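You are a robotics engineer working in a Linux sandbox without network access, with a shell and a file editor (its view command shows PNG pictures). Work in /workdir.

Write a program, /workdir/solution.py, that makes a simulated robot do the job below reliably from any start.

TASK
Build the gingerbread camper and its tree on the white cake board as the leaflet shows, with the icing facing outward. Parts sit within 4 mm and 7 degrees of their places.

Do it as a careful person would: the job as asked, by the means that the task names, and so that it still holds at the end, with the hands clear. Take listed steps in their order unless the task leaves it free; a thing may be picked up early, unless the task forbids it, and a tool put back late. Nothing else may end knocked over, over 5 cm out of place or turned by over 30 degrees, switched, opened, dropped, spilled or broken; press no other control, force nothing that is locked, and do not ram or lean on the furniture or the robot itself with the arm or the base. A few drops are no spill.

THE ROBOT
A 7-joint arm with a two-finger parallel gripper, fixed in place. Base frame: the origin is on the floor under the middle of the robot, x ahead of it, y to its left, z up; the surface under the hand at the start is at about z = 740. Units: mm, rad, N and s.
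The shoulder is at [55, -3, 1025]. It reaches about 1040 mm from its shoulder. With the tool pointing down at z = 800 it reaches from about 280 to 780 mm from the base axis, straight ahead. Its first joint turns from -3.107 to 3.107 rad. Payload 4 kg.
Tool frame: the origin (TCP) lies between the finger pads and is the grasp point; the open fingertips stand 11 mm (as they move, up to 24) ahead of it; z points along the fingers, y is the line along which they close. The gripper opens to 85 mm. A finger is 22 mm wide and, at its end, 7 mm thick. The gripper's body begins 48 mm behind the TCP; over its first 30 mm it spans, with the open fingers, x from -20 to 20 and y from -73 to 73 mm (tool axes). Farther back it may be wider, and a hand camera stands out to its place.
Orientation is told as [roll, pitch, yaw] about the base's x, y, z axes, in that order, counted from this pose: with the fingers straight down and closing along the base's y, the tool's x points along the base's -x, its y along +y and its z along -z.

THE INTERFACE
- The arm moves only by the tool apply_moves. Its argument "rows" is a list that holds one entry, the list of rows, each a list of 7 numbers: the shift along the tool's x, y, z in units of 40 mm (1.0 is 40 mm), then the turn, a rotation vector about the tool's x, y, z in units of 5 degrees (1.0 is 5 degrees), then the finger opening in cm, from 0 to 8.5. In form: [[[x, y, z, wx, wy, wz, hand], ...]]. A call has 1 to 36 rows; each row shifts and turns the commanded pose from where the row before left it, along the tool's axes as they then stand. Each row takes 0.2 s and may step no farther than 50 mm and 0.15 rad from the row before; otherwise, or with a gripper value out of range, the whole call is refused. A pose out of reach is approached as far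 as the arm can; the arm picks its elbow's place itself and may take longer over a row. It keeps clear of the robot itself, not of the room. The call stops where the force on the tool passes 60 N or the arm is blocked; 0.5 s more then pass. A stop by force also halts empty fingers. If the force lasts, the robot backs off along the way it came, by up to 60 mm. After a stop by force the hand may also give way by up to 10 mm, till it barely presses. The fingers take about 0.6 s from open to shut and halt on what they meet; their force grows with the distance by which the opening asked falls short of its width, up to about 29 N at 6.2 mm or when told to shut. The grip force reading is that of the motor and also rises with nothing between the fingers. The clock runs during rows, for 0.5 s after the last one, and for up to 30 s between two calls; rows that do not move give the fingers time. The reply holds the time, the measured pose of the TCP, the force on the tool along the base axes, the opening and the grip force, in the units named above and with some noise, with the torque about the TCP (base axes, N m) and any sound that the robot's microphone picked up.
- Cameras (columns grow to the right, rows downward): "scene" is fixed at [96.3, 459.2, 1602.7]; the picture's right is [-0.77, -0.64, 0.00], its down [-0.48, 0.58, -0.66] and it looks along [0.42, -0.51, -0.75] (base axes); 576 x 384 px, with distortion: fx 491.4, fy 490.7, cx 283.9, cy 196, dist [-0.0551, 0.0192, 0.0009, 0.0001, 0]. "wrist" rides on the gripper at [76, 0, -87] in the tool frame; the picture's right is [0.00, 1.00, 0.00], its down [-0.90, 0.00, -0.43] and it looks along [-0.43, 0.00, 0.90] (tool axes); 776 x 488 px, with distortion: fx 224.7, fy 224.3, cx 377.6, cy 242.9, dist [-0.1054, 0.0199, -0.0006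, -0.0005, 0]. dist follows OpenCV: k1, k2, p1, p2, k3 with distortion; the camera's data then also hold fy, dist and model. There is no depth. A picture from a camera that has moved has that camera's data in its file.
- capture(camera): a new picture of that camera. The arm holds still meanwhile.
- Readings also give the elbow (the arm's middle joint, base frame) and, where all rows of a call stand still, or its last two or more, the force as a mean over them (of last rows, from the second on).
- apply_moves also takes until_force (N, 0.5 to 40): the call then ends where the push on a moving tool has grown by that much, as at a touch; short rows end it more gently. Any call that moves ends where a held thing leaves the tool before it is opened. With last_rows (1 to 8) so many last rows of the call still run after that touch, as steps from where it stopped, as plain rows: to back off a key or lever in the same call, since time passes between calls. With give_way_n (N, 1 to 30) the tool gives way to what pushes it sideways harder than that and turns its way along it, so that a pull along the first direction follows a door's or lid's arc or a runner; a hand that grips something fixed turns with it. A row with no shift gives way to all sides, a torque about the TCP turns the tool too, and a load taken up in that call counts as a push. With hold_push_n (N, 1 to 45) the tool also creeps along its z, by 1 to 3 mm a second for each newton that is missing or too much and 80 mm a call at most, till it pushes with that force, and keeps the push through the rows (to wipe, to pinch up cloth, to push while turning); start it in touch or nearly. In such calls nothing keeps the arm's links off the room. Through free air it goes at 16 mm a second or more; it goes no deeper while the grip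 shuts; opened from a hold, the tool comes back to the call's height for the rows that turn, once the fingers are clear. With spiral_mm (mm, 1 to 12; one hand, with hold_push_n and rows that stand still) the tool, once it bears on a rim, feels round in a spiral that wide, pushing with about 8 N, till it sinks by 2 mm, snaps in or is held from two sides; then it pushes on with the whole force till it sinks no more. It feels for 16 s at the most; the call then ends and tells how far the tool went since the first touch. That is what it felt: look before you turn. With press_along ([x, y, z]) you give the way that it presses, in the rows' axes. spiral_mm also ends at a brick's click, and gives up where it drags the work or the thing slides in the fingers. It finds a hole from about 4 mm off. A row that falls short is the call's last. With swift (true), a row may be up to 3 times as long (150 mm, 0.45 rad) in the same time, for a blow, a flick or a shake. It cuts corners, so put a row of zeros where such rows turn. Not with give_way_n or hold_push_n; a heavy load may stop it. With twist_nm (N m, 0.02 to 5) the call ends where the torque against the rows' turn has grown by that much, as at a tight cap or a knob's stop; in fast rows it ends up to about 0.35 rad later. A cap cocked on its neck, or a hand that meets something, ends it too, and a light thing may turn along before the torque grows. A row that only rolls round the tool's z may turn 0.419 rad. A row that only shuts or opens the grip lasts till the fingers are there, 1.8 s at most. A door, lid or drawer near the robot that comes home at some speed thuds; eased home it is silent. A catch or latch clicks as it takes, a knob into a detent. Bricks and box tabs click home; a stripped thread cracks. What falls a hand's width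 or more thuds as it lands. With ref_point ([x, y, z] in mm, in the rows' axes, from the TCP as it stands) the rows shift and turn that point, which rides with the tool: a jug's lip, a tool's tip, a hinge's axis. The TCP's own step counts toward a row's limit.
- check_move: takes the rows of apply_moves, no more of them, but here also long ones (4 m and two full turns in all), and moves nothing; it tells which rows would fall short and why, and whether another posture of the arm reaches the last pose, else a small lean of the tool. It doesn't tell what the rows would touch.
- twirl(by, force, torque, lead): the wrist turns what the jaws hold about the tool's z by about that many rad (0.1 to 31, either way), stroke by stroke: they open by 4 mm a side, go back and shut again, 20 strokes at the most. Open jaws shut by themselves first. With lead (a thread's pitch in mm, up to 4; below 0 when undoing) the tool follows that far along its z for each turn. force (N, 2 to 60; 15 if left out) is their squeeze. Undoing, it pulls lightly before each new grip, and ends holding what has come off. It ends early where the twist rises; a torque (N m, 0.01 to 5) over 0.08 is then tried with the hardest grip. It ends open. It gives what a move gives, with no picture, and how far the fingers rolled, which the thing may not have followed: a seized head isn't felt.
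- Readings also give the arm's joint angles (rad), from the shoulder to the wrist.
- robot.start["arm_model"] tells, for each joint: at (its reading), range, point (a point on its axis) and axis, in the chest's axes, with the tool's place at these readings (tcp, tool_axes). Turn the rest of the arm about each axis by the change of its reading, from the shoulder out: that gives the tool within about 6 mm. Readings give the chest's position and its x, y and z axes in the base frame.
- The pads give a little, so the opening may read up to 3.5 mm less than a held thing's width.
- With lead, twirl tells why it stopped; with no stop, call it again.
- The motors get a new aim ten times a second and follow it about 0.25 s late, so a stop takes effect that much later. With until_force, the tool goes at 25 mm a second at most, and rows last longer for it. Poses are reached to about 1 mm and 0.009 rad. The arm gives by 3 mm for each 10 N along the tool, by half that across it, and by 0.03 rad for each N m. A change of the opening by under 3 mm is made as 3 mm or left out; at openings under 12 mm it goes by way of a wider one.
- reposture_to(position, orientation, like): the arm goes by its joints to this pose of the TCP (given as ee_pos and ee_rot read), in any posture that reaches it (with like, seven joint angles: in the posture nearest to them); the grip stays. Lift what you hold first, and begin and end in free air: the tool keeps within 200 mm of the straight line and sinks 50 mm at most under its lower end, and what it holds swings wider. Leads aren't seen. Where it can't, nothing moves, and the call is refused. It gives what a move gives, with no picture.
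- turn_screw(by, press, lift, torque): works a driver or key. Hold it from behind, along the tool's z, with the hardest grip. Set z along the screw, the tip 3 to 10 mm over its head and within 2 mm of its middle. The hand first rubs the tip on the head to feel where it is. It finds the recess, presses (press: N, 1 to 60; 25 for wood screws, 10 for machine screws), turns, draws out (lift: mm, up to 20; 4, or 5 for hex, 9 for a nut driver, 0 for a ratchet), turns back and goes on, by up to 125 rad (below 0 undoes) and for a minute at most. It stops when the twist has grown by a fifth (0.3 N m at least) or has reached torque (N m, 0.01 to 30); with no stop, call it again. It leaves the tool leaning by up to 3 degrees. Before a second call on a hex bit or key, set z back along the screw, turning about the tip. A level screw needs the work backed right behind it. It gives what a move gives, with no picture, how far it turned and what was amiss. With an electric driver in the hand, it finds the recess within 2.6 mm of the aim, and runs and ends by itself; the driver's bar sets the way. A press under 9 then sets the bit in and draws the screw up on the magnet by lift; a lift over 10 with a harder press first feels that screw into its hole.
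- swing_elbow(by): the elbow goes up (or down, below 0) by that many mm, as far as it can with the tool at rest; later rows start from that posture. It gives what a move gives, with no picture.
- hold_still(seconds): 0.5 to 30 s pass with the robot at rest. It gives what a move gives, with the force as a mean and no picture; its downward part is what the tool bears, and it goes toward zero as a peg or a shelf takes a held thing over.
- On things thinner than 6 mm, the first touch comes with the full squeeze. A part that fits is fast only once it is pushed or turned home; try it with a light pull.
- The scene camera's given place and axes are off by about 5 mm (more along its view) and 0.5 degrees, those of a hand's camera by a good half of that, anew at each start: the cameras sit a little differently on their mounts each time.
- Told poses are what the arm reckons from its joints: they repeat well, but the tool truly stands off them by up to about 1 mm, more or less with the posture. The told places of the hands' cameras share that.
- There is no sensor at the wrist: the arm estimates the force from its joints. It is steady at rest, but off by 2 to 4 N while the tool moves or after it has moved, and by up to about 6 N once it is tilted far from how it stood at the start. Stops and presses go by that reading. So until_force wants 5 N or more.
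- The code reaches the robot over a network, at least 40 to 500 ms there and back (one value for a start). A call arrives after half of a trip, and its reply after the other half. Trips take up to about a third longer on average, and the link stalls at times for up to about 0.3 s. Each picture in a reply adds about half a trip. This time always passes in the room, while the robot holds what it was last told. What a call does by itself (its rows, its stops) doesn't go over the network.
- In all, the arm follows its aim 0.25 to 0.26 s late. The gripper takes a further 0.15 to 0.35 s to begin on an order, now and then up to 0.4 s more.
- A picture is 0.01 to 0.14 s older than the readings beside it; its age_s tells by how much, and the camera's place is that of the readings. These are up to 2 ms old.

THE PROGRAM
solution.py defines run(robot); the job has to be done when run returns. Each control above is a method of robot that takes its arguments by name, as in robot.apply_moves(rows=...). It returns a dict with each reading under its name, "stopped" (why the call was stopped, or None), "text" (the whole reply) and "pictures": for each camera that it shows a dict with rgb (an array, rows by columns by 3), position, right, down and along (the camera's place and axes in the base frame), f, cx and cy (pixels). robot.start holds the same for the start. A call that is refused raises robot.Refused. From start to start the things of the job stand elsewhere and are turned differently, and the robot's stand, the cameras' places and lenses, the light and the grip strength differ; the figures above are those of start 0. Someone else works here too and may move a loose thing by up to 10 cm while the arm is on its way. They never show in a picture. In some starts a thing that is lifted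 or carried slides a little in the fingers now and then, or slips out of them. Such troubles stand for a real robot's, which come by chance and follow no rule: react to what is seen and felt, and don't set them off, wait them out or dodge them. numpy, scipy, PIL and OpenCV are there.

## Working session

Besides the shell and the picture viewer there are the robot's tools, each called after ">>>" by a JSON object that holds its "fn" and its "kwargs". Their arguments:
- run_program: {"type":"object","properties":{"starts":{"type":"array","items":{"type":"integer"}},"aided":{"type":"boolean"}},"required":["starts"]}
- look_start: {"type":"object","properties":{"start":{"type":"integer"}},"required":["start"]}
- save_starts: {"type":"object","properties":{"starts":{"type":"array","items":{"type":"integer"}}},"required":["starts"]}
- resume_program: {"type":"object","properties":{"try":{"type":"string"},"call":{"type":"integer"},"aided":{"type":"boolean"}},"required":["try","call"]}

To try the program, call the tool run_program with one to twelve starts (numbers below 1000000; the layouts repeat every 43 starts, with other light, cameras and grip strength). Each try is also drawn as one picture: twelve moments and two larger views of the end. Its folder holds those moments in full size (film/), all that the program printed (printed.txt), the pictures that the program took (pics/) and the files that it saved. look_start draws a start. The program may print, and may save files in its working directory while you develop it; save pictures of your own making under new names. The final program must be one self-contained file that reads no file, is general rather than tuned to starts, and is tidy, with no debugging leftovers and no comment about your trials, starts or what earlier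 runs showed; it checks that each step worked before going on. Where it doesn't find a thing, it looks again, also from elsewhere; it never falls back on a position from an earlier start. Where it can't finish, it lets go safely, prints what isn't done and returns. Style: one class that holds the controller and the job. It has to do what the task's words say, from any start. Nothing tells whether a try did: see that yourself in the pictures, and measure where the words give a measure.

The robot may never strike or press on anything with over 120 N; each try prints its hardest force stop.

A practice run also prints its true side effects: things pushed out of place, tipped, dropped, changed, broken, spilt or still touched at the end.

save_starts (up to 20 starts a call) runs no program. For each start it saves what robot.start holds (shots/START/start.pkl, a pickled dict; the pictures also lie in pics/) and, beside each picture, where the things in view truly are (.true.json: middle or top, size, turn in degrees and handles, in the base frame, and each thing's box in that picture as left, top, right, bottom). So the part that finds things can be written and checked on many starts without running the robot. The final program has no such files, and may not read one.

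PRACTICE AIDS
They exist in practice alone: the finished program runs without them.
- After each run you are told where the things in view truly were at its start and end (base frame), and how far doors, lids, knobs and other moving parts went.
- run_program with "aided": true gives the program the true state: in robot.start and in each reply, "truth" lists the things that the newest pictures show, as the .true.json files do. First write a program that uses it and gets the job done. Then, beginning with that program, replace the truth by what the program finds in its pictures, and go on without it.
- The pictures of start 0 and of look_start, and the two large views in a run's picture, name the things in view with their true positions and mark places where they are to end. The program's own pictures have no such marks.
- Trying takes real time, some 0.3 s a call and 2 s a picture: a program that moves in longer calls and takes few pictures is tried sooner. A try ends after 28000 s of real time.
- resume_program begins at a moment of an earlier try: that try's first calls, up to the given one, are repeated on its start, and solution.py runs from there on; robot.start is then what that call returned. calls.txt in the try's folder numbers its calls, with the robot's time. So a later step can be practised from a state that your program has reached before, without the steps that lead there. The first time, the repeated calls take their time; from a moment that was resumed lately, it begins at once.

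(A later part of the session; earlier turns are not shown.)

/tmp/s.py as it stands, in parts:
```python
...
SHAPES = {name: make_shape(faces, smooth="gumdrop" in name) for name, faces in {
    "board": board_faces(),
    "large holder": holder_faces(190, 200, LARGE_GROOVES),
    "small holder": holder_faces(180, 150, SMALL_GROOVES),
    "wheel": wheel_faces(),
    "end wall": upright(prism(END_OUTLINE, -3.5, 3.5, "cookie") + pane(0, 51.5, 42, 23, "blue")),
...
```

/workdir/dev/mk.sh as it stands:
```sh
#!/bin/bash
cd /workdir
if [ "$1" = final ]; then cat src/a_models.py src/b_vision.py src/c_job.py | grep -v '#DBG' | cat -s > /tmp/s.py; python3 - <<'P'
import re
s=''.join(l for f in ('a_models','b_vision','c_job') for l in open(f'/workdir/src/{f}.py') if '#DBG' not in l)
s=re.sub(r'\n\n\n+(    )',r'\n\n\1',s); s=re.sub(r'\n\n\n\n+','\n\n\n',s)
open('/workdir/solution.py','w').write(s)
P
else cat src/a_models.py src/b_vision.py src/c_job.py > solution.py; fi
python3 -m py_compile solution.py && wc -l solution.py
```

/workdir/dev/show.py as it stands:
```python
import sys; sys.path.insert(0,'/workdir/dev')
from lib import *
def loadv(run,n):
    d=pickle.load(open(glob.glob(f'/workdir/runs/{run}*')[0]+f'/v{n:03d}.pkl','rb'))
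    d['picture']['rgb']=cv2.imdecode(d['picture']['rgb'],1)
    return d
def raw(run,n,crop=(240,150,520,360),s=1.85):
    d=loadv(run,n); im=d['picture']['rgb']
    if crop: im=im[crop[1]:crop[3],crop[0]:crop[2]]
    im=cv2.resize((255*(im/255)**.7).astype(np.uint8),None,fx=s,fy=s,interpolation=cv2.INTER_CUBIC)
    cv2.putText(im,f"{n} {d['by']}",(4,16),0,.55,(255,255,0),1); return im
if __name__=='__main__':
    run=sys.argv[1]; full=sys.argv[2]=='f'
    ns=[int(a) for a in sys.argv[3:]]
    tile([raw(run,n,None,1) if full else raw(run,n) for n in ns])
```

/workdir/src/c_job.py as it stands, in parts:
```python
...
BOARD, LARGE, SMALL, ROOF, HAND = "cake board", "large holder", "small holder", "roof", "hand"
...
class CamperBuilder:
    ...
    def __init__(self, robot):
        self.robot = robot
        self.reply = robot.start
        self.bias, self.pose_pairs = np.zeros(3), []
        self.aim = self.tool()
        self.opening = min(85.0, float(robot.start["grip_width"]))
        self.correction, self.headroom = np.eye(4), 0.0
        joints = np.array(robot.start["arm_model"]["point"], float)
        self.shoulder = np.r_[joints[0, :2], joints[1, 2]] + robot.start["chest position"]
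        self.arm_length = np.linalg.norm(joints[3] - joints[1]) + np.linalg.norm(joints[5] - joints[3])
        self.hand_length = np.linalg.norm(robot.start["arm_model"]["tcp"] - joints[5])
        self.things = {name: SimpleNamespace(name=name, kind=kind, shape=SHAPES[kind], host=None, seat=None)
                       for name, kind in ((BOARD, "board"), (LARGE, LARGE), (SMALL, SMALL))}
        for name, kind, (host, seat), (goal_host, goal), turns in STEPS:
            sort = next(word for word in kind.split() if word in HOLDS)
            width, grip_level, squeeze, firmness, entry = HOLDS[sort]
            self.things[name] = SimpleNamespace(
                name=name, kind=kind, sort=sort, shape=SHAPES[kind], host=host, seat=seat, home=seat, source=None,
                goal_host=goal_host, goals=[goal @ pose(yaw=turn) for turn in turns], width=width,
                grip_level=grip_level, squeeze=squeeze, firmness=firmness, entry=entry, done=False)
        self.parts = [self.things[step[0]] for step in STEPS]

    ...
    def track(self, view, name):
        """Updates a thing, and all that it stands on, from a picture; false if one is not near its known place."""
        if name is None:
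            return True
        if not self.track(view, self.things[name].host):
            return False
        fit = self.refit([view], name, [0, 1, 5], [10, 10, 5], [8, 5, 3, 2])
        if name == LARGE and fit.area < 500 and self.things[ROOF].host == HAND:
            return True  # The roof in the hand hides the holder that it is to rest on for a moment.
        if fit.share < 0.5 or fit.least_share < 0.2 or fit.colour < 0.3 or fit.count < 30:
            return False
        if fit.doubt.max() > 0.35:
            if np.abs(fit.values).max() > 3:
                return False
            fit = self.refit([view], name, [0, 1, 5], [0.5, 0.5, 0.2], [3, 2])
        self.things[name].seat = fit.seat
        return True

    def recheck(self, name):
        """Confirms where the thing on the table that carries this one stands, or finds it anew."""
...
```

View /workdir/tmp/a.png

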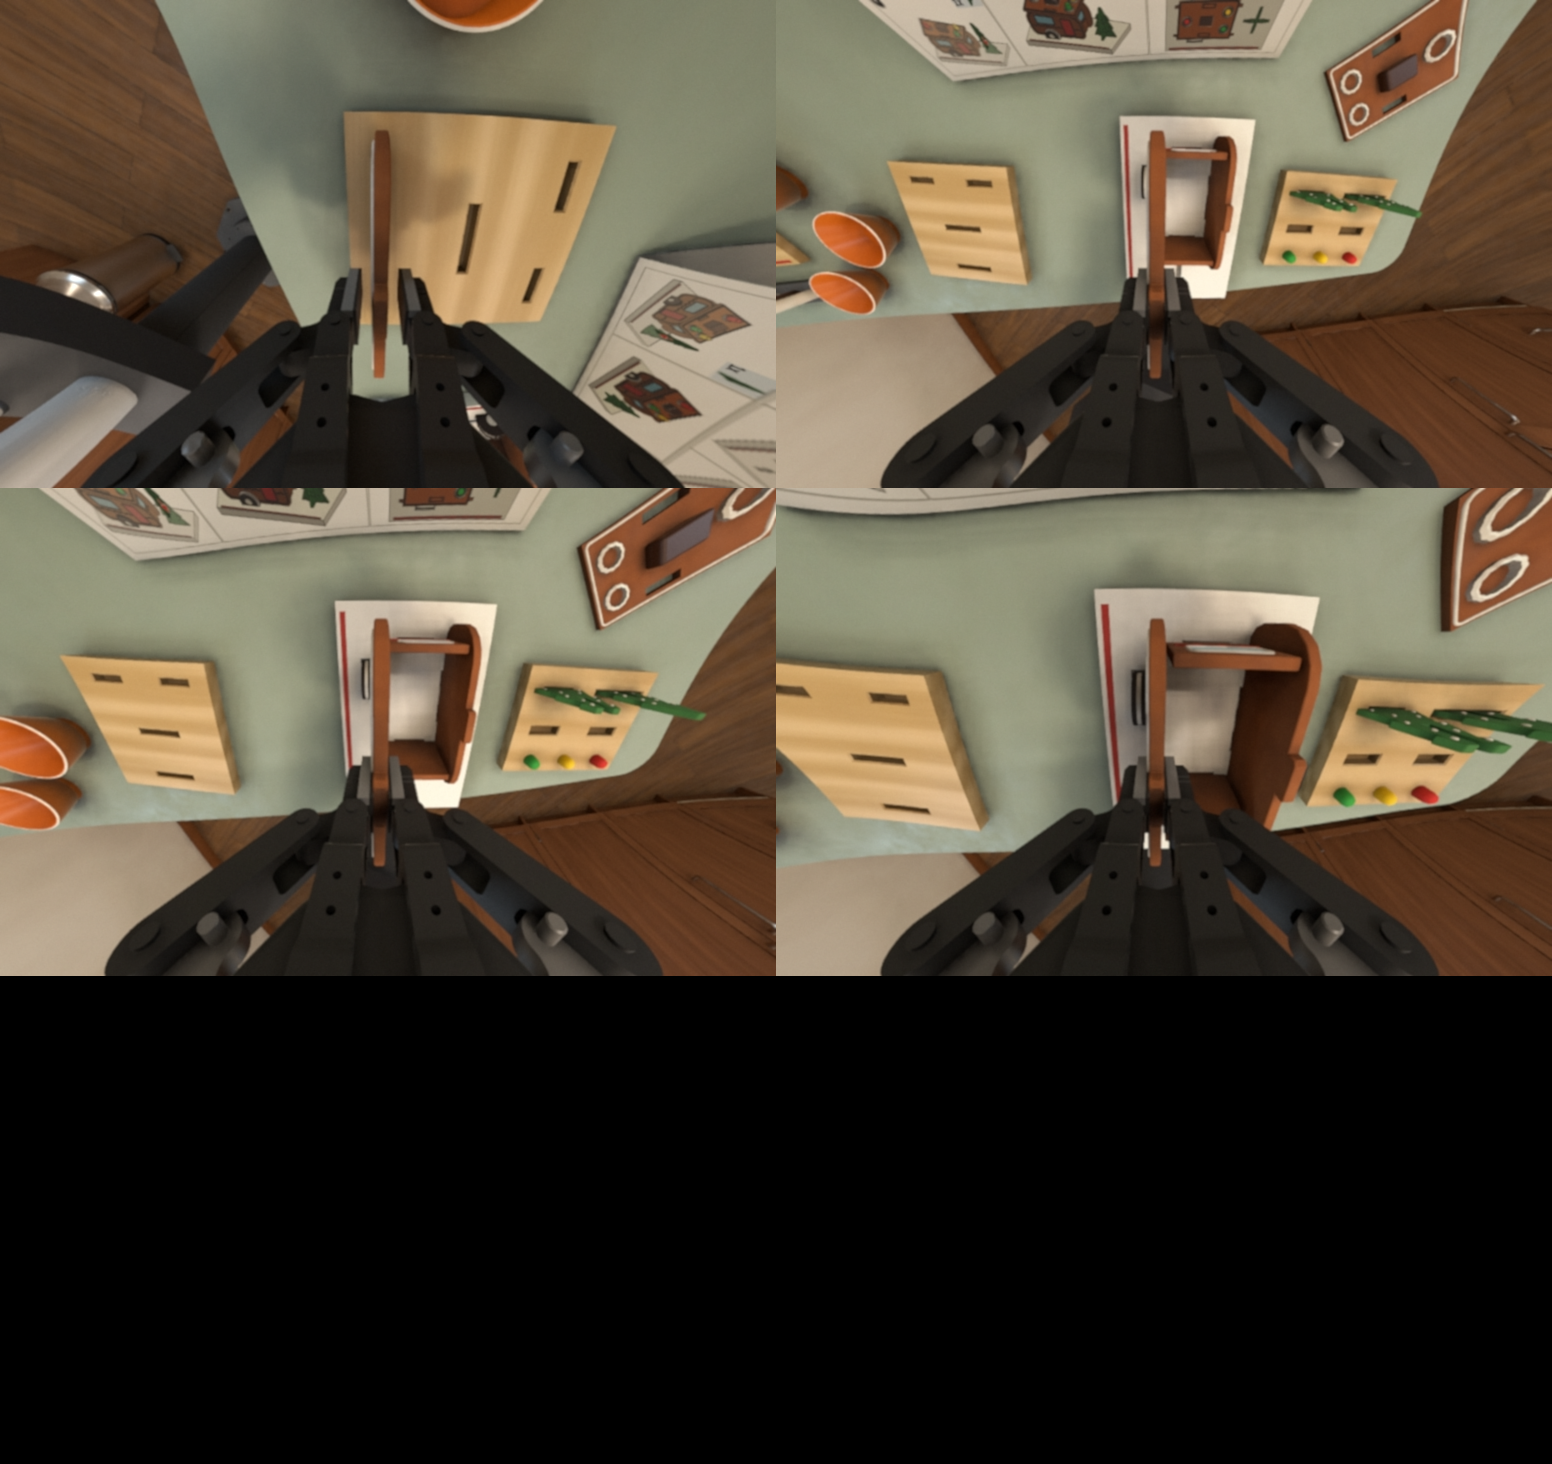

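>>> {"fn": "run_program", "kwargs": {"starts": [23,26], "aided": true}}

```text
start 23: the program ran to its end; ended at 467 s after 259 calls; force stops 0; side effects: none; picture: runs/053_start23/film.png
truly, at the start (base frame, mm): slotted cake board middle [335.0, -512.0, 751.0], turned 127.0 degrees; door side cookie middle [566.0, -227.0, 801.0], turned -147.0 degrees; window side cookie middle [606.0, -290.0, 801.0], turned 33.0 degrees; end wall cookie middle [687.0, -327.0, 793.0], turned -147.0 degrees; chocolate wheel cookie middle [183.0, -618.0, 771.0], turned -144.0 degrees; end wall cookie middle [607.0, -379.0, 793.0], turned -147.0 degrees; chocolate wheel cookie middle [109.0, -672.0, 771.0], turned -144.0 degrees; roof cookie middle [247.0, -835.0, 751.0], turned 71.0 degrees; red gumdrop middle [75.0, -641.0, 772.0], turned -144.0 degrees; green gumdrop middle [163.0, -576.0, 772.0], turned -144.0 degrees; yellow gumdrop middle [119.0, -609.0, 772.0], turned -144.0 degrees; forked tree cookie middle [215.0, -662.0, 792.0], turned -144.0 degrees; pointed tree cookie middle [141.0, -717.0, 796.0], turned -144.0 degrees
truly, at the end (base frame, mm): slotted cake board middle [335.0, -512.0, 751.0], turned 127.0 degrees; door side cookie middle [386.0, -519.0, 801.0], turned 128.0 degrees; window side cookie middle [327.0, -564.0, 801.0], turned -53.0 degrees; end wall cookie middle [320.0, -492.0, 793.0], turned -143.0 degrees; end wall cookie middle [395.0, -591.0, 793.0], turned 38.0 degrees; chocolate wheel cookie middle [412.0, -527.0, 771.0], turned 128.0 degrees; roof cookie middle [247.0, -835.0, 751.0], turned 71.0 degrees; red gumdrop middle [75.0, -641.0, 772.0], turned -144.0 degrees; green gumdrop middle [163.0,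 -576.0, 772.0], turned -144.0 degrees; yellow gumdrop middle [119.0, -609.0, 772.0], turned -144.0 degrees; forked tree cookie middle [215.0, -662.0, 792.0], turned -144.0 degrees; pointed tree cookie middle [141.0, -717.0, 796.0], turned -144.0 degrees; small cookie holder middle [152.0, -653.0, 751.0], turned -144.0 degrees; leaflet middle [599.0, -688.0, 873.0], turned -140.0 degrees
Stopped: the roof could not be seated.
Not done: roof, yellow gumdrop, green gumdrop, red gumdrop, forked tree, pointed tree.

start 26: the program ran to its end; ended at 820 s after 419 calls; force stops 0; side effects: none; picture: runs/053_start26/film.png
truly, at the start (base frame, mm): slotted cake board middle [489.0, -385.0, 751.0], turned -28.0 degrees; door side cookie middle [641.0, -151.0, 801.0], turned -121.0 degrees; window side cookie middle [705.0, -190.0, 801.0], turned 59.0 degrees; end wall cookie middle [794.0, -188.0, 793.0], turned -121.0 degrees; chocolate wheel cookie middle [242.0, -456.0, 771.0], turned -134.0 degrees; end wall cookie middle [744.0, -270.0, 793.0], turned -121.0 degrees; chocolate wheel cookie middle [178.0, -522.0, 771.0], turned -134.0 degrees; roof cookie middle [338.0, -623.0, 751.0], turned 35.0 degrees; red gumdrop middle [139.0, -497.0, 772.0], turned -134.0 degrees; green gumdrop middle [216.0, -418.0, 772.0], turned -134.0 degrees; yellow gumdrop middle [177.0, -458.0, 772.0], turned -134.0 degrees; forked tree cookie middle [281.0, -495.0, 792.0], turned -134.0 degrees; pointed tree cookie middle [217.0, -561.0, 796.0], turned -134.0 degrees; small cookie holder middle [217.0, -496.0, 751.0], turned -134.0 degrees
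truly, at the end (base frame, mm): slotted cake board middle [489.0, -385.0, 751.0], turned -28.0 degrees; door side cookie middle [439.0, -400.0, 801.0], turned -29.0 degrees; window side cookie middle [474.0, -335.0, 801.0], turned 152.0 degrees; chocolate wheel cookie middle [462.0, -311.0, 771.0], turned 152.0 degrees; roof cookie middle [456.0, -366.0, 856.0], turned -28.0 degrees; red gumdrop middle [412.0, -342.0, 861.0], turned -119.0 degrees; green gumdrop middle [490.0, -410.0, 861.0], turned -118.0 degrees; yellow gumdrop middle [511.0, -370.0, 861.0], turned -88.0 degrees; forked tree cookie middle [570.0, -429.0, 792.0], turned -29.0 degrees; pointed tree cookie middle [571.0, -430.0, 809.0], turned -119.0 degrees; large cookie holder middle [705.0, -190.0, 751.0], turned -121.0 degrees; leaflet middle [701.0, -633.0, 873.0], turned -146.0 degrees; small cookie holder middle [217.0, -496.0, 751.0], turned -134.0 degrees
The camper and its tree are built.
```

```bash
cd /workdir; sed -n '/STEP roof/,$p' runs/053_start23/log.txt | head -50; echo; sed -n '/STEP roof/,$p' runs/053_start26/log.txt | cut -c1-170 | grep -v ' fit ' | head -80
```

```text
STEP roof 323.8
   plan roof: cost 4.9 cake board heading 180 pitch 38 lean 0 goal 0
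   v50 fit roof: [ 0.11 -1.1  -0.05] +-[0.13 0.14 0.15] share 0.93 n 412 colour 0.80 area 8695 least 0.90
   v51 fit roof: [-0.45  0.44  0.31] +-[0.1  0.1  0.11] share 0.83 n 392 colour 0.86 area 16926 least 0.75
   v52 fit roof: [-0.3 -0.3] +-[0.09 0.08] share 0.65 n 318 colour 0.78 area 24530 least 0.53
   aside [ 0.1   0.27  0.27  0.15 -0.22 -0.05]
   grip asked 25.55 gap 25.9 force 0.1 [-0.1, -3.7, 0.4]
   grip asked 24.20 gap 25.9 force 4.6 [-1.0, -3.1, 0.9]
   closed 25.9 4.6 [-1.0, -3.1, 0.9] [ 0.04  0.41  0.09  0.22 -0.22 -0.14]
   lifted 25.9 4.1 [-1.5, -2.8, -2.7]
   v53 fit roof: [ 0.87 -0.04 -1.13  0.24 -0.54] +-[0.27 0.07 0.22 0.35 0.12] share 0.80 n 330 colour 0.79 area 22009 least 0.45
   v54 fit roof: [ 1.42  0.04 -0.14 -1.8  -0.08] +-[0.28 0.07 0.2  0.36 0.12] share 0.81 n 330 colour 0.80 area 22029 least 0.58
   v54 fit cake board: [0. 0. 0.] +-[10. 10.  5.] share 0.00 n 0 colour 0.00 area 0 least 0.00
   v55 fit cake board: [ 0.84 -0.59 -0.02] +-[0.11 0.05 0.04] share 0.92 n 811 colour 0.73 area 29778 least 0.79
   v56 fit roof: [-0.83  0.01  0.15  0.94 -0.03] +-[0.31 0.07 0.19 0.41 0.12] share 0.79 n 337 colour 0.80 area 22044 least 0.43
   v56 fit cake board: [0. 0. 0.] +-[10. 10.  5.] share 0.00 n 0 colour 0.00 area 0 least 0.00
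   v57 fit cake board: [ 0.01 -0.01  0.06] +-[0.11 0.06 0.04] share 0.91 n 795 colour 0.73 area 29817 least 0.78
   v58 fit roof: [-0.08  0.05  0.18 -0.05 -0.07] +-[0.33 0.07 0.2  0.44 0.13] share 0.82 n 344 colour 0.80 area 22066 least 0.44
   v58 fit cake board: [0. 0. 0.] +-[10. 10.  5.] share 0.00 n 0 colour 0.00 area 0 least 0.00
   v59 fit cake board: [-0.13  0.41 -0.06] +-[0.11 0.05 0.04] share 0.91 n 806 colour 0.74 area 30088 least 0.77
   v60 fit roof: [ 0.06 -0.    0.05 -0.19  0.06] +-[0.31 0.07 0.2  0.42 0.12] share 0.81 n 330 colour 0.80 area 21997 least 0.39
   v60 fit cake board: [0. 0. 0.] +-[10. 10.  5.] share 0.00 n 0 colour 0.00 area 0 least 0.00
   v61 fit cake board: [ 0.34 -0.23 -0.01] +-[0.11 0.05 0.04] share 0.94 n 830 colour 0.73 area 30281 least 0.86
   v62 fit roof: [-0.18  0.01  0.13  0.17  0.06] +-[0.32 0.07 0.2  0.42 0.12] share 0.79 n 326 colour 0.80 area 22046 least 0.42
   v62 fit cake board: [0. 0. 0.] +-[10. 10.  5.] share 0.00 n 0 colour 0.00 area 0 least 0.00
   v63 fit cake board: [-0.15  0.02  0.01] +-[0.11 0.06 0.04] share 0.93 n 816 colour 0.74 area 30224 least 0.82
   v64 fit roof: [ 0.08  0.01  0.05 -0.16 -0.01] +-[0.32 0.07 0.2  0.42 0.12] share 0.80 n 327 colour 0.80 area 22018 least 0.42
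   v64 fit cake board: [0. 0. 0.] +-[10. 10.  5.] share 0.00 n 0 colour 0.00 area 0 least 0.00
   v65 fit cake board: [0.15 0.15 0.02] +-[0.11 0.06 0.04] share 0.92 n 790 colour 0.73 area 29773 least 0.77
   v66 fit roof: [ 0.4  -0.02 -0.   -0.52  0.02] +-[0.31 0.07 0.2  0.42 0.12] share 0.79 n 331 colour 0.80 area 21999 least 0.39
   v66 fit cake board: [0. 0. 0.] +-[10. 10.  5.] share 0.00 n 0 colour 0.00 area 0 least 0.00
   v67 fit cake board: [-0.23 -0.24 -0.01] +-[0.1  0.05 0.04] share 0.94 n 817 colour 0.73 area 30156 least 0.84
   v68 fit roof: [-0.    0.02  0.01 -0.01  0.08] +-[0.32 0.07 0.21 0.42 0.12] share 0.79 n 324 colour 0.80 area 22009 least 0.39
   v68 fit cake board: [0. 0. 0.] +-[10. 10.  5.] share 0.00 n 0 colour 0.00 area 0 least 0.00
   v69 fit cake board: [ 0.17  0.21 -0.02] +-[0.11 0.06 0.04] share 0.90 n 798 colour 0.73 area 30318 least 0.76
   v70 fit roof: [-0.42  0.03 -0.07  0.44 -0.01] +-[0.31 0.07 0.19 0.42 0.12] share 0.80 n 320 colour 0.80 area 21947 least 0.41
   v70 fit cake board: [0. 0. 0.] +-[10. 10.  5.] share 0.00 n 0 colour 0.00 area 0 least 0.00
   v71 fit cake board: [ 0.1  -0.01 -0.03] +-[0.11 0.06 0.04] share 0.93 n 817 colour 0.76 area 30391 least 0.86
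   v72 fit roof: [ 0.6  -0.06  0.08 -0.87 -0.05] +-[0.27 0.07 0.2  0.35 0.12] share 0.79 n 319 colour 0.80 area 21873 least 0.41
   v72 fit cake board: [0. 0. 0.] +-[10. 10.  5.] share 0.00 n 0 colour 0.00 area 0 least 0.00
   v73 fit cake board: [-0.09 -0.01  0.07] +-[0.11 0.05 0.04] share 0.91 n 814 colour 0.74 area 30168 least 0.76
GAVE UP the roof could not be seated
   v74 fit roof: [-1.27 -0.19  0.12  1.61  0.07] +-[0.27 0.07 0.23 0.35 0.12] share 0.79 n 336 colour 0.82 area 21883 least 0.44
   v75 fit roof: [ 0.1   0.14 -0.27 -0.22  0.02] +-[0.25 0.07 0.2  0.34 0.11] share 0.81 n 345 colour 0.82 area 21896 least 0.44
   v76 fit roof: [-0.02  0.    0.09  0.03  0.01] +-[0.27 0.07 0.2  0.37 0.12] share 0.81 n 323 colour 0.78 area 21882 least 0.44
   seated [-0.02 -0.25  0.68] [-1.6, -2.6, 6.1] 25.9 4.7

STEP roof 413.1
   plan roof: cost 0.4 cake board heading 0 pitch 0 lean 0 goal 0
   aside [-0.4  -0.41  0.37  0.17  0.17  0.49]
   grip asked 25.55 gap 25.9 force 0.5 [0.8, -0.2, 0.0]
   grip asked 24.20 gap 25.9 force 6.4 [1.0, -0.6, 0.0]
   closed 25.9 6.4 [1.0, -0.6, 0.0] [-0.12 -0.56  0.67  0.17  0.17  0.43]
   lifted 25.9 5.9 [1.5, -0.8, -0.3]
   seated [0.48 0.15 0.01] [3.0, 0.2, 0.9] 25.9 5.6
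STEP yellow gumdrop 468.0
   plan yellow gumdrop: cost 0.0 roof heading 60 pitch 0 lean 0 goal 10
   aside [-0.   -0.25 -0.02 -0.17 -0.   -0.26]
   grip asked 15.95 gap 16.3 force 1.7 [0.6, -0.7, 0.0]
   grip asked 15.60 gap 16.3 force 2.2 [0.5, -0.6, 0.0]
   closed 16.3 2.6 [0.6, -0.7, 0.0] [ 0.07 -0.01 -0.02 -0.17 -0.   -0.26]
   lifted 16.3 2.7 [1.8, 0.5, -1.5]
   seated [0.37 0.01 0.1 ] [1.1, -0.5, 0.1] 16.3 2.4
   ring height -0.65 share 0.79 
STEP green gumdrop 542.7
   plan green gumdrop: cost 0.1 roof heading 60 pitch 0 lean 0 goal 9
   aside [ 0.37 -0.25  0.08  0.17 -0.23  0.  ]
   grip asked 15.95 gap 16.3 force 1.3 [0.7, -0.9, -1.4]
   grip asked 15.60 gap 16.3 force 2.2 [0.7, -1.0, -1.3]
   closed 16.3 2.5 [0.7, -0.9, -1.4] [ 0.34  0.07 -0.02  0.17 -0.11 -0.45]
   lifted 16.3 2.1 [0.5, -0.7, -0.7]
   seated [ 0.33 -0.15  0.  ] [0.8, -1.1, 0.1] 16.3 2.2
   ring height -0.02 share 0.82 
STEP red gumdrop 613.0
   plan red gumdrop: cost 0.1 roof heading 60 pitch 0 lean 0 goal 9
   aside [ 0.21  0.15  0.12  0.17 -0.17  0.05]
   grip asked 15.95 gap 16.3 force 0.8 [0.7, -0.7, -0.8]
   grip asked 15.60 gap 16.3 force 1.8 [0.8, -0.7, -0.7]
   closed 16.3 2.0 [0.8, -0.7, -0.7] [ 0.    0.38  0.32  0.11 -0.17  0.05]
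   lifted 16.3 2.5 [0.7, -1.1, -1.1]
   seated [0.1  0.02 0.3 ] [2.2, -0.8, 0.9] 16.3 2.0
   ring height -0.09 share 0.83 
STEP forked tree 688.0
   plan forked tree: cost 0.3 cake board heading 0 pitch 0 lean 0 goal 0
   aside [-0.34 -0.05  0.61 -0.29 -0.11  0.08]
   grip asked 6.55 gap 6.7 force 2.1 [0.9, -1.0, -0.3]
   closed 6.7 2.5 [0.8, -1.1, -0.3] [-0.27 -0.02  0.41 -0.29 -0.11  0.08]
   lifted 6.7 1.9 [0.7, -0.3, -1.0]
   seated [0.05 0.04 0.21] [0.5, -0.5, 0.5] 6.7 2.0
STEP pointed tree 741.6
   plan pointed tree: cost 0.5 cake board heading 0 pitch 0 lean 0 goal 1
   aside [-0.09  0.08  0.02  0.23  0.   -0.08]
   grip asked 6.55 gap 6.7 force 3.7 [0.9, -1.2, -0.6]
   closed 6.7 3.7 [0.9, -1.2, -0.6] [-0.66 -0.25  0.32  0.23 -0.06 -0.08]
   lifted 6.7 3.4 [1.1, -1.4, -0.7]
   seated [ 0.58  0.32 -0.1 ] [1.3, -0.1, -0.7] 6.7 3.3
STEP review 0
```

```bash
cd /workdir; python dev/show.py 053_start23 c 53 54 55 2>&1 | tail -3; grep -h "plan roof" runs/04[5-9]*/log.txt runs/05*/log.txt | awk '{print $5,$6,$7,$8,$9,$10}' | sort | uniq -c | sort -rn
```

```text
     11 cake board heading 0 pitch 0
      9 cake board heading 180 pitch 10
      8 cake board heading 180 pitch 0
      3 large holder heading 270 pitch 38
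      2 large holder heading 90 pitch 30
      2 large holder heading 0 pitch 54
      2 cake board heading 90 pitch 30
      2 cake board heading 90 pitch 10
      2 cake board heading 0 pitch 38
      2 cake board heading 0 pitch 20
      2 cake board heading 0 pitch 10
      1 large holder heading 90 pitch 38
      1 cake board heading 90 pitch 20
      1 cake board heading 90 pitch 0
      1 cake board heading 180 pitch 38
```

View /workdir/tmp/a.png

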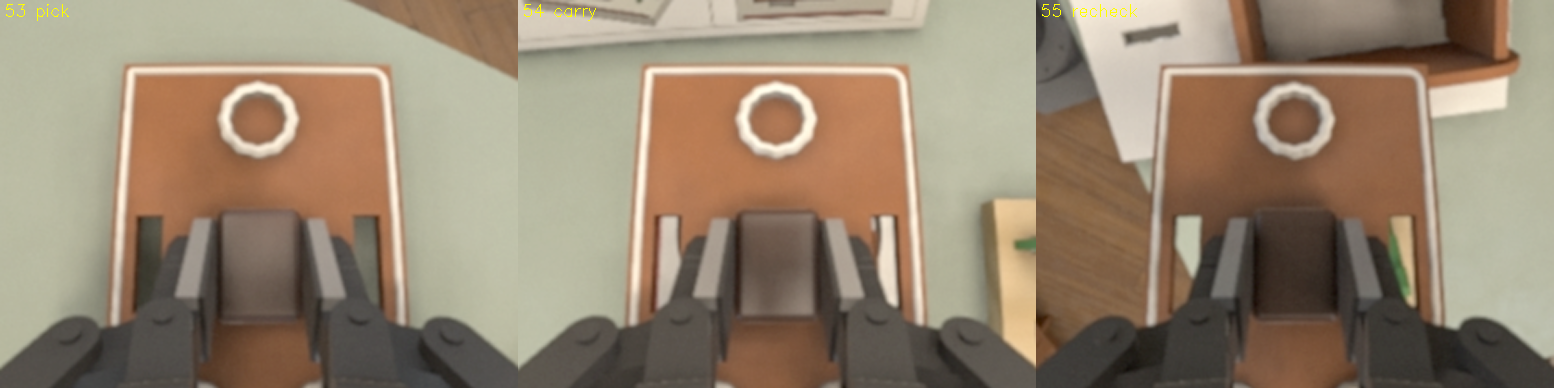

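```bash
cd /workdir; for f in runs/04[5-9]*/log.txt runs/05[01]*/log.txt; do echo "== $f"; sed -n '/STEP roof/,/STEP yellow/p' $f | grep -E "plan roof|fit cake board|fit large holder|seated" | awk '/plan roof/{print; n=0} /seated/{n=9} /fit (cake|large)/{if(n<4)print; n++}' | sed 's/+-\[.*\] share/share/' | cut -c1-130; done | grep -A3 -E "pitch (10|20|30|38|54)" | grep -v "^--" | grep -v "^==" | head -120; grep -n "count" src/b_vision.py
```

```text
   plan roof: cost 2.7 cake board heading 0 pitch 20 lean 0 goal 0
   v54 fit cake board: [ 0.19 -0.17  0.06] share 1.00 n 160 colour 0.93 area 9502 least 1.00
   v54 fit cake board: [ 0.17 -0.06  0.01] share 1.00 n 160 colour 0.93 area 9501 least 1.00
   v55 fit cake board: [ 0.2   0.18 -0.03] share 1.00 n 164 colour 0.92 area 11472 least 1.00
   plan roof: cost 4.8 cake board heading 90 pitch 30 lean 0 goal 0
   v54 fit cake board: [-0.97  0.57 -0.  ] share 1.00 n 132 colour 0.94 area 4599 least 1.00
   v55 fit cake board: [ 0.47 -0.1   0.03] share 1.00 n 141 colour 0.94 area 6923 least 1.00
   plan roof: cost 1.6 cake board heading 180 pitch 10 lean 0 goal 0
   v54 fit cake board: [-0.07 -0.03  0.06] share 1.00 n 66 colour 0.84 area 2662 least 1.00
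   v54 fit cake board: [-0.05 -0.04  0.04] share 1.00 n 66 colour 0.84 area 2662 least 1.00
   v55 fit cake board: [-0.   -0.09  0.03] share 0.89 n 99 colour 0.87 area 3676 least 0.76
   plan roof: cost 1.5 cake board heading 180 pitch 10 lean 0 goal 0
   v54 fit cake board: [-0.04 -0.02  0.04] share 1.00 n 62 colour 0.87 area 2479 least 1.00
   v54 fit cake board: [-0.02 -0.03  0.03] share 1.00 n 62 colour 0.87 area 2470 least 1.00
   v55 fit cake board: [ 0.17 -0.03 -0.03] share 0.94 n 84 colour 0.87 area 3270 least 0.77
   plan roof: cost 1.6 cake board heading 180 pitch 10 lean 0 goal 0
   plan roof: cost 1.7 cake board heading 0 pitch 10 lean 0 goal 0
   v54 fit cake board: [ 0.32 -0.08  0.  ] share 1.00 n 181 colour 0.90 area 16112 least 1.00
   v55 fit cake board: [0.   0.03 0.04] share 0.96 n 202 colour 0.90 area 19683 least 0.86
   plan roof: cost 1.7 cake board heading 180 pitch 10 lean 0 goal 0
   v54 fit cake board: [-0.32 -0.11  0.06] share 1.00 n 65 colour 0.83 area 2694 least 1.00
   v54 fit cake board: [-0.29 -0.09  0.05] share 1.00 n 65 colour 0.83 area 2703 least 1.00
   v55 fit cake board: [0.15 0.27 0.05] share 0.78 n 74 colour 0.82 area 3576 least 0.63
   plan roof: cost 2.6 cake board heading 90 pitch 10 lean 0 goal 0
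   v54 fit cake board: [0.35 0.23 0.03] share 0.94 n 273 colour 0.89 area 12383 least 0.91
   v55 fit cake board: [-0.28  0.22 -0.03] share 0.90 n 290 colour 0.90 area 15719 least 0.85
   plan roof: cost 5.9 large holder heading 270 pitch 38 lean 0 goal 11
   plan roof: cost 5.9 large holder heading 270 pitch 38 lean 0 goal 11
   v60 fit large holder: [-0.28 -0.12 -0.11] share 0.86 n 48 colour 0.84 area 1774 least 0.52
   v60 fit large holder: [-0.08 -0.1  -0.01] share 0.89 n 50 colour 0.84 area 1793 least 0.60
   v61 fit large holder: [0.04 0.51 0.  ] share 0.85 n 140 colour 0.88 area 12126 least 0.76
   plan roof: cost 4.8 large holder heading 90 pitch 30 lean 0 goal 1
   v54 fit large holder: [ 0.33 -0.42  0.07] share 0.94 n 59 colour 0.95 area 1574 least 0.88
   v54 fit large holder: [ 0.17 -0.35  0.01] share 0.94 n 59 colour 0.95 area 1586 least 0.88
   v55 fit large holder: [ 0.12 -0.1  -0.07] share 0.87 n 147 colour 0.93 area 13272 least 0.79
   plan roof: cost 4.9 cake board heading 0 pitch 38 lean 0 goal 0
   v54 fit cake board: [ 1.24  0.74 -0.15] share 1.00 n 109 colour 0.91 area 3978 least 1.00
   v54 fit cake board: [0.89 0.26 0.04] share 1.00 n 109 colour 0.92 area 3938 least 1.00
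   v55 fit cake board: [ 0.02  0.58 -0.1 ] share 1.00 n 126 colour 0.89 area 5595 least 1.00
   plan roof: cost 4.0 cake board heading 90 pitch 20 lean 0 goal 0
   v54 fit cake board: [-0.01  0.23  0.03] share 1.00 n 146 colour 0.87 area 8566 least 1.00
   v55 fit cake board: [0.43 0.02 0.  ] share 1.00 n 157 colour 0.85 area 11011 least 1.00
   plan roof: cost 4.8 cake board heading 90 pitch 30 lean 0 goal 0
   v55 fit cake board: [-0.17  0.1  -0.01] share 1.00 n 131 colour 0.97 area 4205 least 1.00
   v56 fit cake board: [-0.31 -0.06 -0.01] share 1.00 n 141 colour 0.97 area 6606 least 1.00
   plan roof: cost 1.6 cake board heading 180 pitch 10 lean 0 goal 0
   v54 fit cake board: [-0.31 -0.14  0.06] share 1.00 n 62 colour 0.88 area 2408 least 1.00
   v54 fit cake board: [-0.27 -0.12  0.04] share 1.00 n 62 colour 0.88 area 2399 least 1.00
   v55 fit cake board: [0.04 0.15 0.03] share 0.81 n 79 colour 0.86 area 3370 least 0.68
   plan roof: cost 1.6 cake board heading 180 pitch 10 lean 0 goal 0
   v54 fit cake board: [-0.27 -0.48  0.01] share 1.00 n 62 colour 0.83 area 2272 least 1.00
   v54 fit cake board: [-0.25 -0.2   0.04] share 1.00 n 62 colour 0.83 area 2277 least 1.00
   v55 fit cake board: [0.12 0.26 0.06] share 0.90 n 78 colour 0.74 area 3231 least 0.76
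   plan roof: cost 1.5 cake board heading 180 pitch 10 lean 0 goal 0
   v54 fit cake board: [-0.49  0.14  0.17] share 1.00 n 66 colour 0.74 area 2997 least 1.00
   v54 fit cake board: [-0.45 -0.01  0.09] share 1.00 n 66 colour 0.74 area 2997 least 1.00
   v55 fit cake board: [ 0.06 -0.19 -0.09] share 0.92 n 92 colour 0.75 area 3897 least 0.82
   plan roof: cost 1.6 cake board heading 180 pitch 10 lean 0 goal 0
   v54 fit cake board: [-0.16 -0.01  0.07] share 1.00 n 62 colour 0.89 area 2484 least 1.00
   v54 fit cake board: [-0.13 -0.04  0.04] share 1.00 n 62 colour 0.90 area 2481 least 1.00
   v55 fit cake board: [ 0.01  0.31 -0.01] share 0.86 n 82 colour 0.82 area 3452 least 0.73
   plan roof: cost 2.2 cake board heading 0 pitch 10 lean 0 goal 0
   v54 fit cake board: [0.37 0.08 0.09] share 1.00 n 176 colour 0.94 area 15658 least 1.00
   v55 fit cake board: [ 0.16  0.02 -0.04] share 0.97 n 202 colour 0.92 area 19488 least 0.91
   plan roof: cost 1.5 cake board heading 180 pitch 10 lean 0 goal 0
   v54 fit cake board: [-0.35  0.    0.13] share 1.00 n 62 colour 0.94 area 2425 least 1.00
   v54 fit cake board: [-0.31 -0.07  0.08] share 1.00 n 62 colour 0.94 area 2416 least 1.00
   v55 fit cake board: [-0.03 -0.1  -0.04] share 0.74 n 70 colour 0.83 area 3423 least 0.58
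   plan roof: cost 2.6 cake board heading 90 pitch 10 lean 0 goal 0
   v54 fit cake board: [-0.69  0.56  0.05] share 0.91 n 260 colour 0.89 area 12824 least 0.87
   v55 fit cake board: [ 0.26 -0.25  0.04] share 0.95 n 296 colour 0.92 area 15969 least 0.92
   plan roof: cost 5.9 large holder heading 270 pitch 38 lean 0 goal 11
   v54 fit large holder: [0.15 0.47 0.02] share 0.91 n 52 colour 0.86 area 1841 least 0.76
   v55 fit large holder: [ 0.03  0.19 -0.05] share 0.86 n 137 colour 0.74 area 14206 least 0.79
   v56 fit large holder: [ 0.14 -0.2   0.  ] share 0.91 n 166 colour 0.78 area 21895 least 0.88
   plan roof: cost 2.7 cake board heading 0 pitch 20 lean 0 goal 0
   v54 fit cake board: [ 0.11  0.64 -0.14] share 1.00 n 160 colour 0.93 area 10182 least 1.00
   v55 fit cake board: [ 0.19 -0.43  0.03] share 1.00 n 164 colour 0.93 area 12435 least 1.00
   plan roof: cost 4.8 large holder heading 90 pitch 30 lean 0 goal 1
   plan roof: cost 5.8 large holder heading 90 pitch 38 lean 0 goal 1
   v59 fit large holder: [-0.2   0.07  0.02] share 1.00 n 43 colour 0.89 area 1090 least 1.00
   v59 fit large holder: [-0.07  0.06  0.02] share 1.00 n 43 colour 0.89 area 1082 least 1.00
   v60 fit large holder: [-0.01  0.08  0.01] share 0.86 n 140 colour 0.80 area 12224 least 0.74
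   plan roof: cost 4.9 cake board heading 0 pitch 38 lean 0 goal 0
   plan roof: cost 7.0 large holder heading 0 pitch 54 lean 0 goal 4
   v59 fit large holder: [-1.27 -0.05 -0.23] share 1.00 n 13 colour 0.94 area 131 least 1.00
   v60 fit large holder: [-0.69 -0.38 -0.  ] share 0.94 n 287 colour 0.97 area 24957 least 0.91
   v61 fit large holder: [0. 0. 0.] share 0.00 n 0 colour 0.00 area 0 least 0.00
   plan roof: cost 7.0 large holder heading 0 pitch 54 lean 0 goal 4
   v5 fit large holder: [-1.05  0.34 -0.04] share 1.00 n 13 colour 0.97 area 138 least 1.00
   v6 fit large holder: [-0.53 -0.05  0.13] share 0.92 n 81 colour 0.97 area 5928 least 0.81
   v7 fit large holder: [ 0.37  0.09 -0.04] share 0.93 n 125 colour 0.98 area 11037 least 0.83
153:    which of them count. spread is how far each parameter is expected to lie from zero, and
175:                return SimpleNamespace(values=values, share=0.0, least_share=0.0, count=0, doubt=spread)
196:    return SimpleNamespace(values=values, share=float((good * weight).sum() / weight.sum()), count=int(good.sum()),
222:    counts = np.bincount(colours)
223:    return float(np.average(suits, weights=counts[colours] ** -0.5)), len(rows)
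293:    blob = (labels > 0) & (labels == np.bincount(labels[radii < 6]).argmax())
```

```bash
cd /workdir; python - <<'E'
import re
p='src/c_job.py'
s=open(p).read()
s=s.replace('''        self.things = {name: SimpleNamespace(name=name, kind=kind, shape=SHAPES[kind], host=None, seat=None)
''','''        self.things = {name: SimpleNamespace(name=name, kind=kind, shape=SHAPES[kind], host=None, seat=None)
''')
s=s.replace('''        self.correction, self.headroom = np.eye(4), 0.0
''','''        self.correction, self.headroom, self.seen_at = np.eye(4), 0.0, {}
''')
s=s.replace('''        if name == LARGE and fit.area < 500 and self.things[ROOF].host == HAND:
            return True  # The roof in the hand hides the holder that it is to rest on for a moment.
''','''        # A roof in the hand can hide what lies under it; a look from aside just before then has to do.
        if fit.area < 2000 and self.things[ROOF].host == HAND and self.reply["t"] < self.seen_at.get(name, -99) + 30:
            return True
''')
s=s.replace('''        self.things[name].seat = fit.seat
        return True

    def recheck''','''        self.things[name].seat, self.seen_at[name] = fit.seat, self.reply["t"]
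        return True

    def recheck''')
open(p,'w').write(s)
E
dev/mk.sh; grep -n "seen_at" src/c_job.py; awk '{print $1,$2,$4}' runs/052_start26/calls.txt | sed -n '250,400p' | tr '\n' ';'; grep STEP runs/053_start26/log.txt
```

```text
1417 solution.py
64:        self.correction, self.headroom, self.seen_at = np.eye(4), 0.0, {}
421:        if fit.area < 2000 and self.things[ROOF].host == HAND and self.reply["t"] < self.seen_at.get(name, -99) + 30:
429:        self.things[name].seat, self.seen_at[name] = fit.seat, self.reply["t"]
250 501.8 apply_moves;251 504.0 apply_moves;252 504.6 capture;253 508.0 apply_moves;254 511.0 apply_moves;255 511.5 capture;256 514.9 apply_moves;257 517.1 apply_moves;258 517.6 capture;259 520.8 apply_moves;260 523.8 apply_moves;261 524.5 capture;262 527.9 apply_moves;263 530.2 apply_moves;264 530.7 capture;265 534.3 apply_moves;266 537.3 apply_moves;267 537.9 capture;268 546.9 apply_moves;269 547.5 capture;270 552.6 apply_moves;271 553.1 capture;272 555.2 apply_moves;273 557.2 apply_moves;274 558.5 apply_moves;275 559.7 apply_moves;276 560.1 capture;277 562.2 apply_moves;278 563.7 apply_moves;279 565.4 apply_moves;280 567.0 apply_moves;281 568.5 apply_moves;282 569.9 hold_still;283 572.3 apply_moves;284 575.5 apply_moves;285 576.0 capture;286 581.5 apply_moves;287 582.0 capture;288 584.3 apply_moves;289 584.7 capture;290 586.3 apply_moves;291 587.5 apply_moves;292 588.7 apply_moves;293 589.9 apply_moves;294 591.8 apply_moves;295 593.1 apply_moves;296 594.3 apply_moves;297 595.8 apply_moves;298 597.9 apply_moves;299 602.4 apply_moves;300 602.9 capture;301 605.1 apply_moves;302 605.7 capture;303 608.5 apply_moves;304 608.9 capture;305 611.9 apply_moves;306 616.6 apply_moves;307 617.1 capture;308 620.9 apply_moves;309 624.7 apply_moves;310 625.2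 capture;311 628.9 apply_moves;312 631.9 apply_moves;313 632.3 capture;314 635.5 apply_moves;315 640.4 apply_moves;316 640.8 capture;317 644.7 apply_moves;318 650.3 apply_moves;319 650.8 capture;320 654.9 apply_moves;321 659.5 apply_moves;322 660.0 capture;323 667.0 apply_moves;324 667.5 capture;325 672.6 apply_moves;326 673.1 capture;327 675.3 apply_moves;328 677.4 apply_moves;329 678.0 capture;330 680.0 apply_moves;331 681.5 hold_still;332 682.9 hold_still;333 684.5 apply_moves;334 685.9 apply_moves;335 687.4 hold_still;336 688.9 hold_still;337 690.5 hold_still;338 693.7 apply_moves;339 698.1 apply_moves;340 699.8 apply_moves;341 700.2 capture;342 702.7 apply_moves;343 703.1 capture;344 705.0 apply_moves;345 706.1 apply_moves;346 707.2 apply_moves;347 708.4 apply_moves;348 710.4 apply_moves;349 711.6 apply_moves;350 712.7 apply_moves;351 713.9 apply_moves;352 715.4 apply_moves;353 717.5 apply_moves;354 721.9 apply_moves;355 723.1 apply_moves;356 723.7 capture;357 727.3 apply_moves;358 728.6 apply_moves;359 729.0 capture;360 733.2 apply_moves;361 734.4 apply_moves;362 734.8 capture;363 738.4 apply_moves;364 739.5 apply_moves;365 740.0 capture;366 747.2 apply_moves;367 747.7 capture;368 752.8 apply_moves;369 753.3 capture;370 756.3 apply_moves;371 758.4 apply_moves;372 759.5 apply_moves;373 760.6 apply_moves;374 761.1 capture;375 762.9 apply_moves;376 764.5 apply_moves;377 766.4 apply_moves;378 768.7 apply_moves;379 772.7 apply_moves;380 774.2 apply_moves;381 774.7 capture;382 777.1 apply_moves;383 777.6 capture;384 779.4 apply_moves;385 780.6 apply_moves;386 781.8 apply_moves;387 782.9 apply_moves;388 784.9 apply_moves;389 786.5 apply_moves;390 788.5 apply_moves;391 793.9 apply_moves;392 795.1 apply_moves;393 795.6 capture;394 799.3 apply_moves;395 800.5 apply_moves;396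 801.0 capture;397 805.2 apply_moves;398 806.4 apply_moves;399 806.9 capture;400 810.8 apply_moves;STEP first wheel 66.7
STEP second wheel 131.5
STEP rear wall 190.6
STEP front wall 251.8
STEP window side 308.4
STEP door side 359.6
STEP roof 413.1
STEP yellow gumdrop 468.0
STEP green gumdrop 542.7
STEP red gumdrop 613.0
STEP forked tree 688.0
STEP pointed tree 741.6
STEP review 0
```

View /workdir/runs/052_start26/film.png

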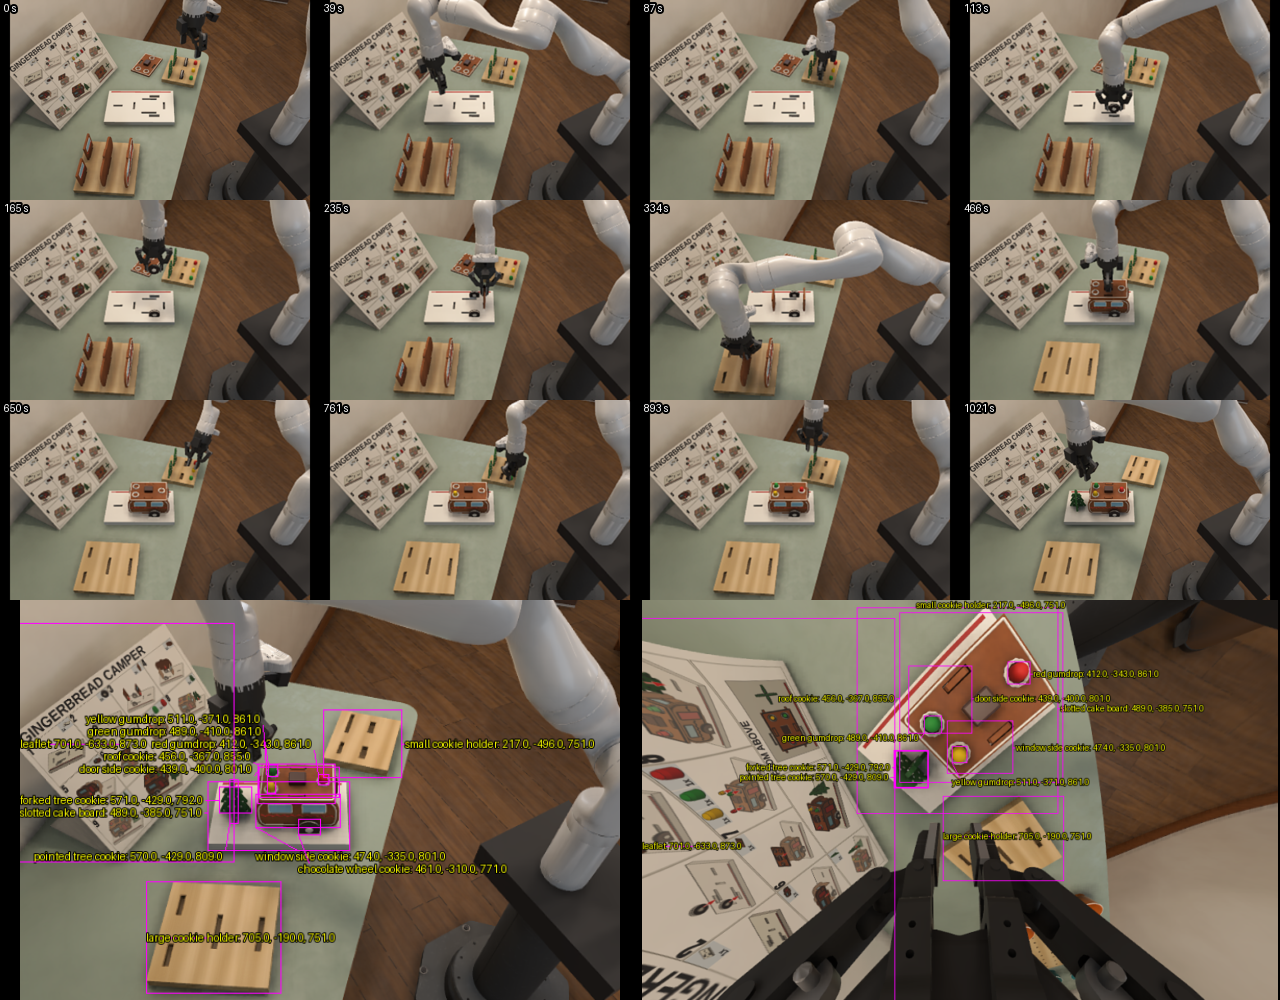

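```bash
cd /workdir; python - <<'E'
from PIL import Image, ImageDraw
import glob, json
fs=sorted(glob.glob('runs/052_start26/pics/*wrist.png'))
print(len(fs), open(fs[0][:-4]+'.json').read()[:300])
sel=fs[55:64]
ims=[Image.open(f).crop((138,0,638,400)) for f in sel]
W,H=ims[0].size
o=Image.new('RGB',(W*3,H*3))
for k,i in enumerate(ims):
    ImageDraw.Draw(i).text((3,3),sel[k][-13:],fill='yellow'); o.paste(i,((k%3)*W,(k//3)*H))
o.save('tmp/a.png')
E
```

```text
127 {"position": [224.9, -338.2, 1108.7], "right": [-0.0002, 1.0, 0.0017], "down": [0.9033, -0.0005, 0.429], "along": [0.429, 0.0016, -0.9033], "f": 224.7, "cx": 377.6, "cy": 242.9, "fy": 224.3, "dist": [-0.1054, 0.0199, -0.0006, -0.0005, 0], "model": "radial", "age_s": 0.089}
```

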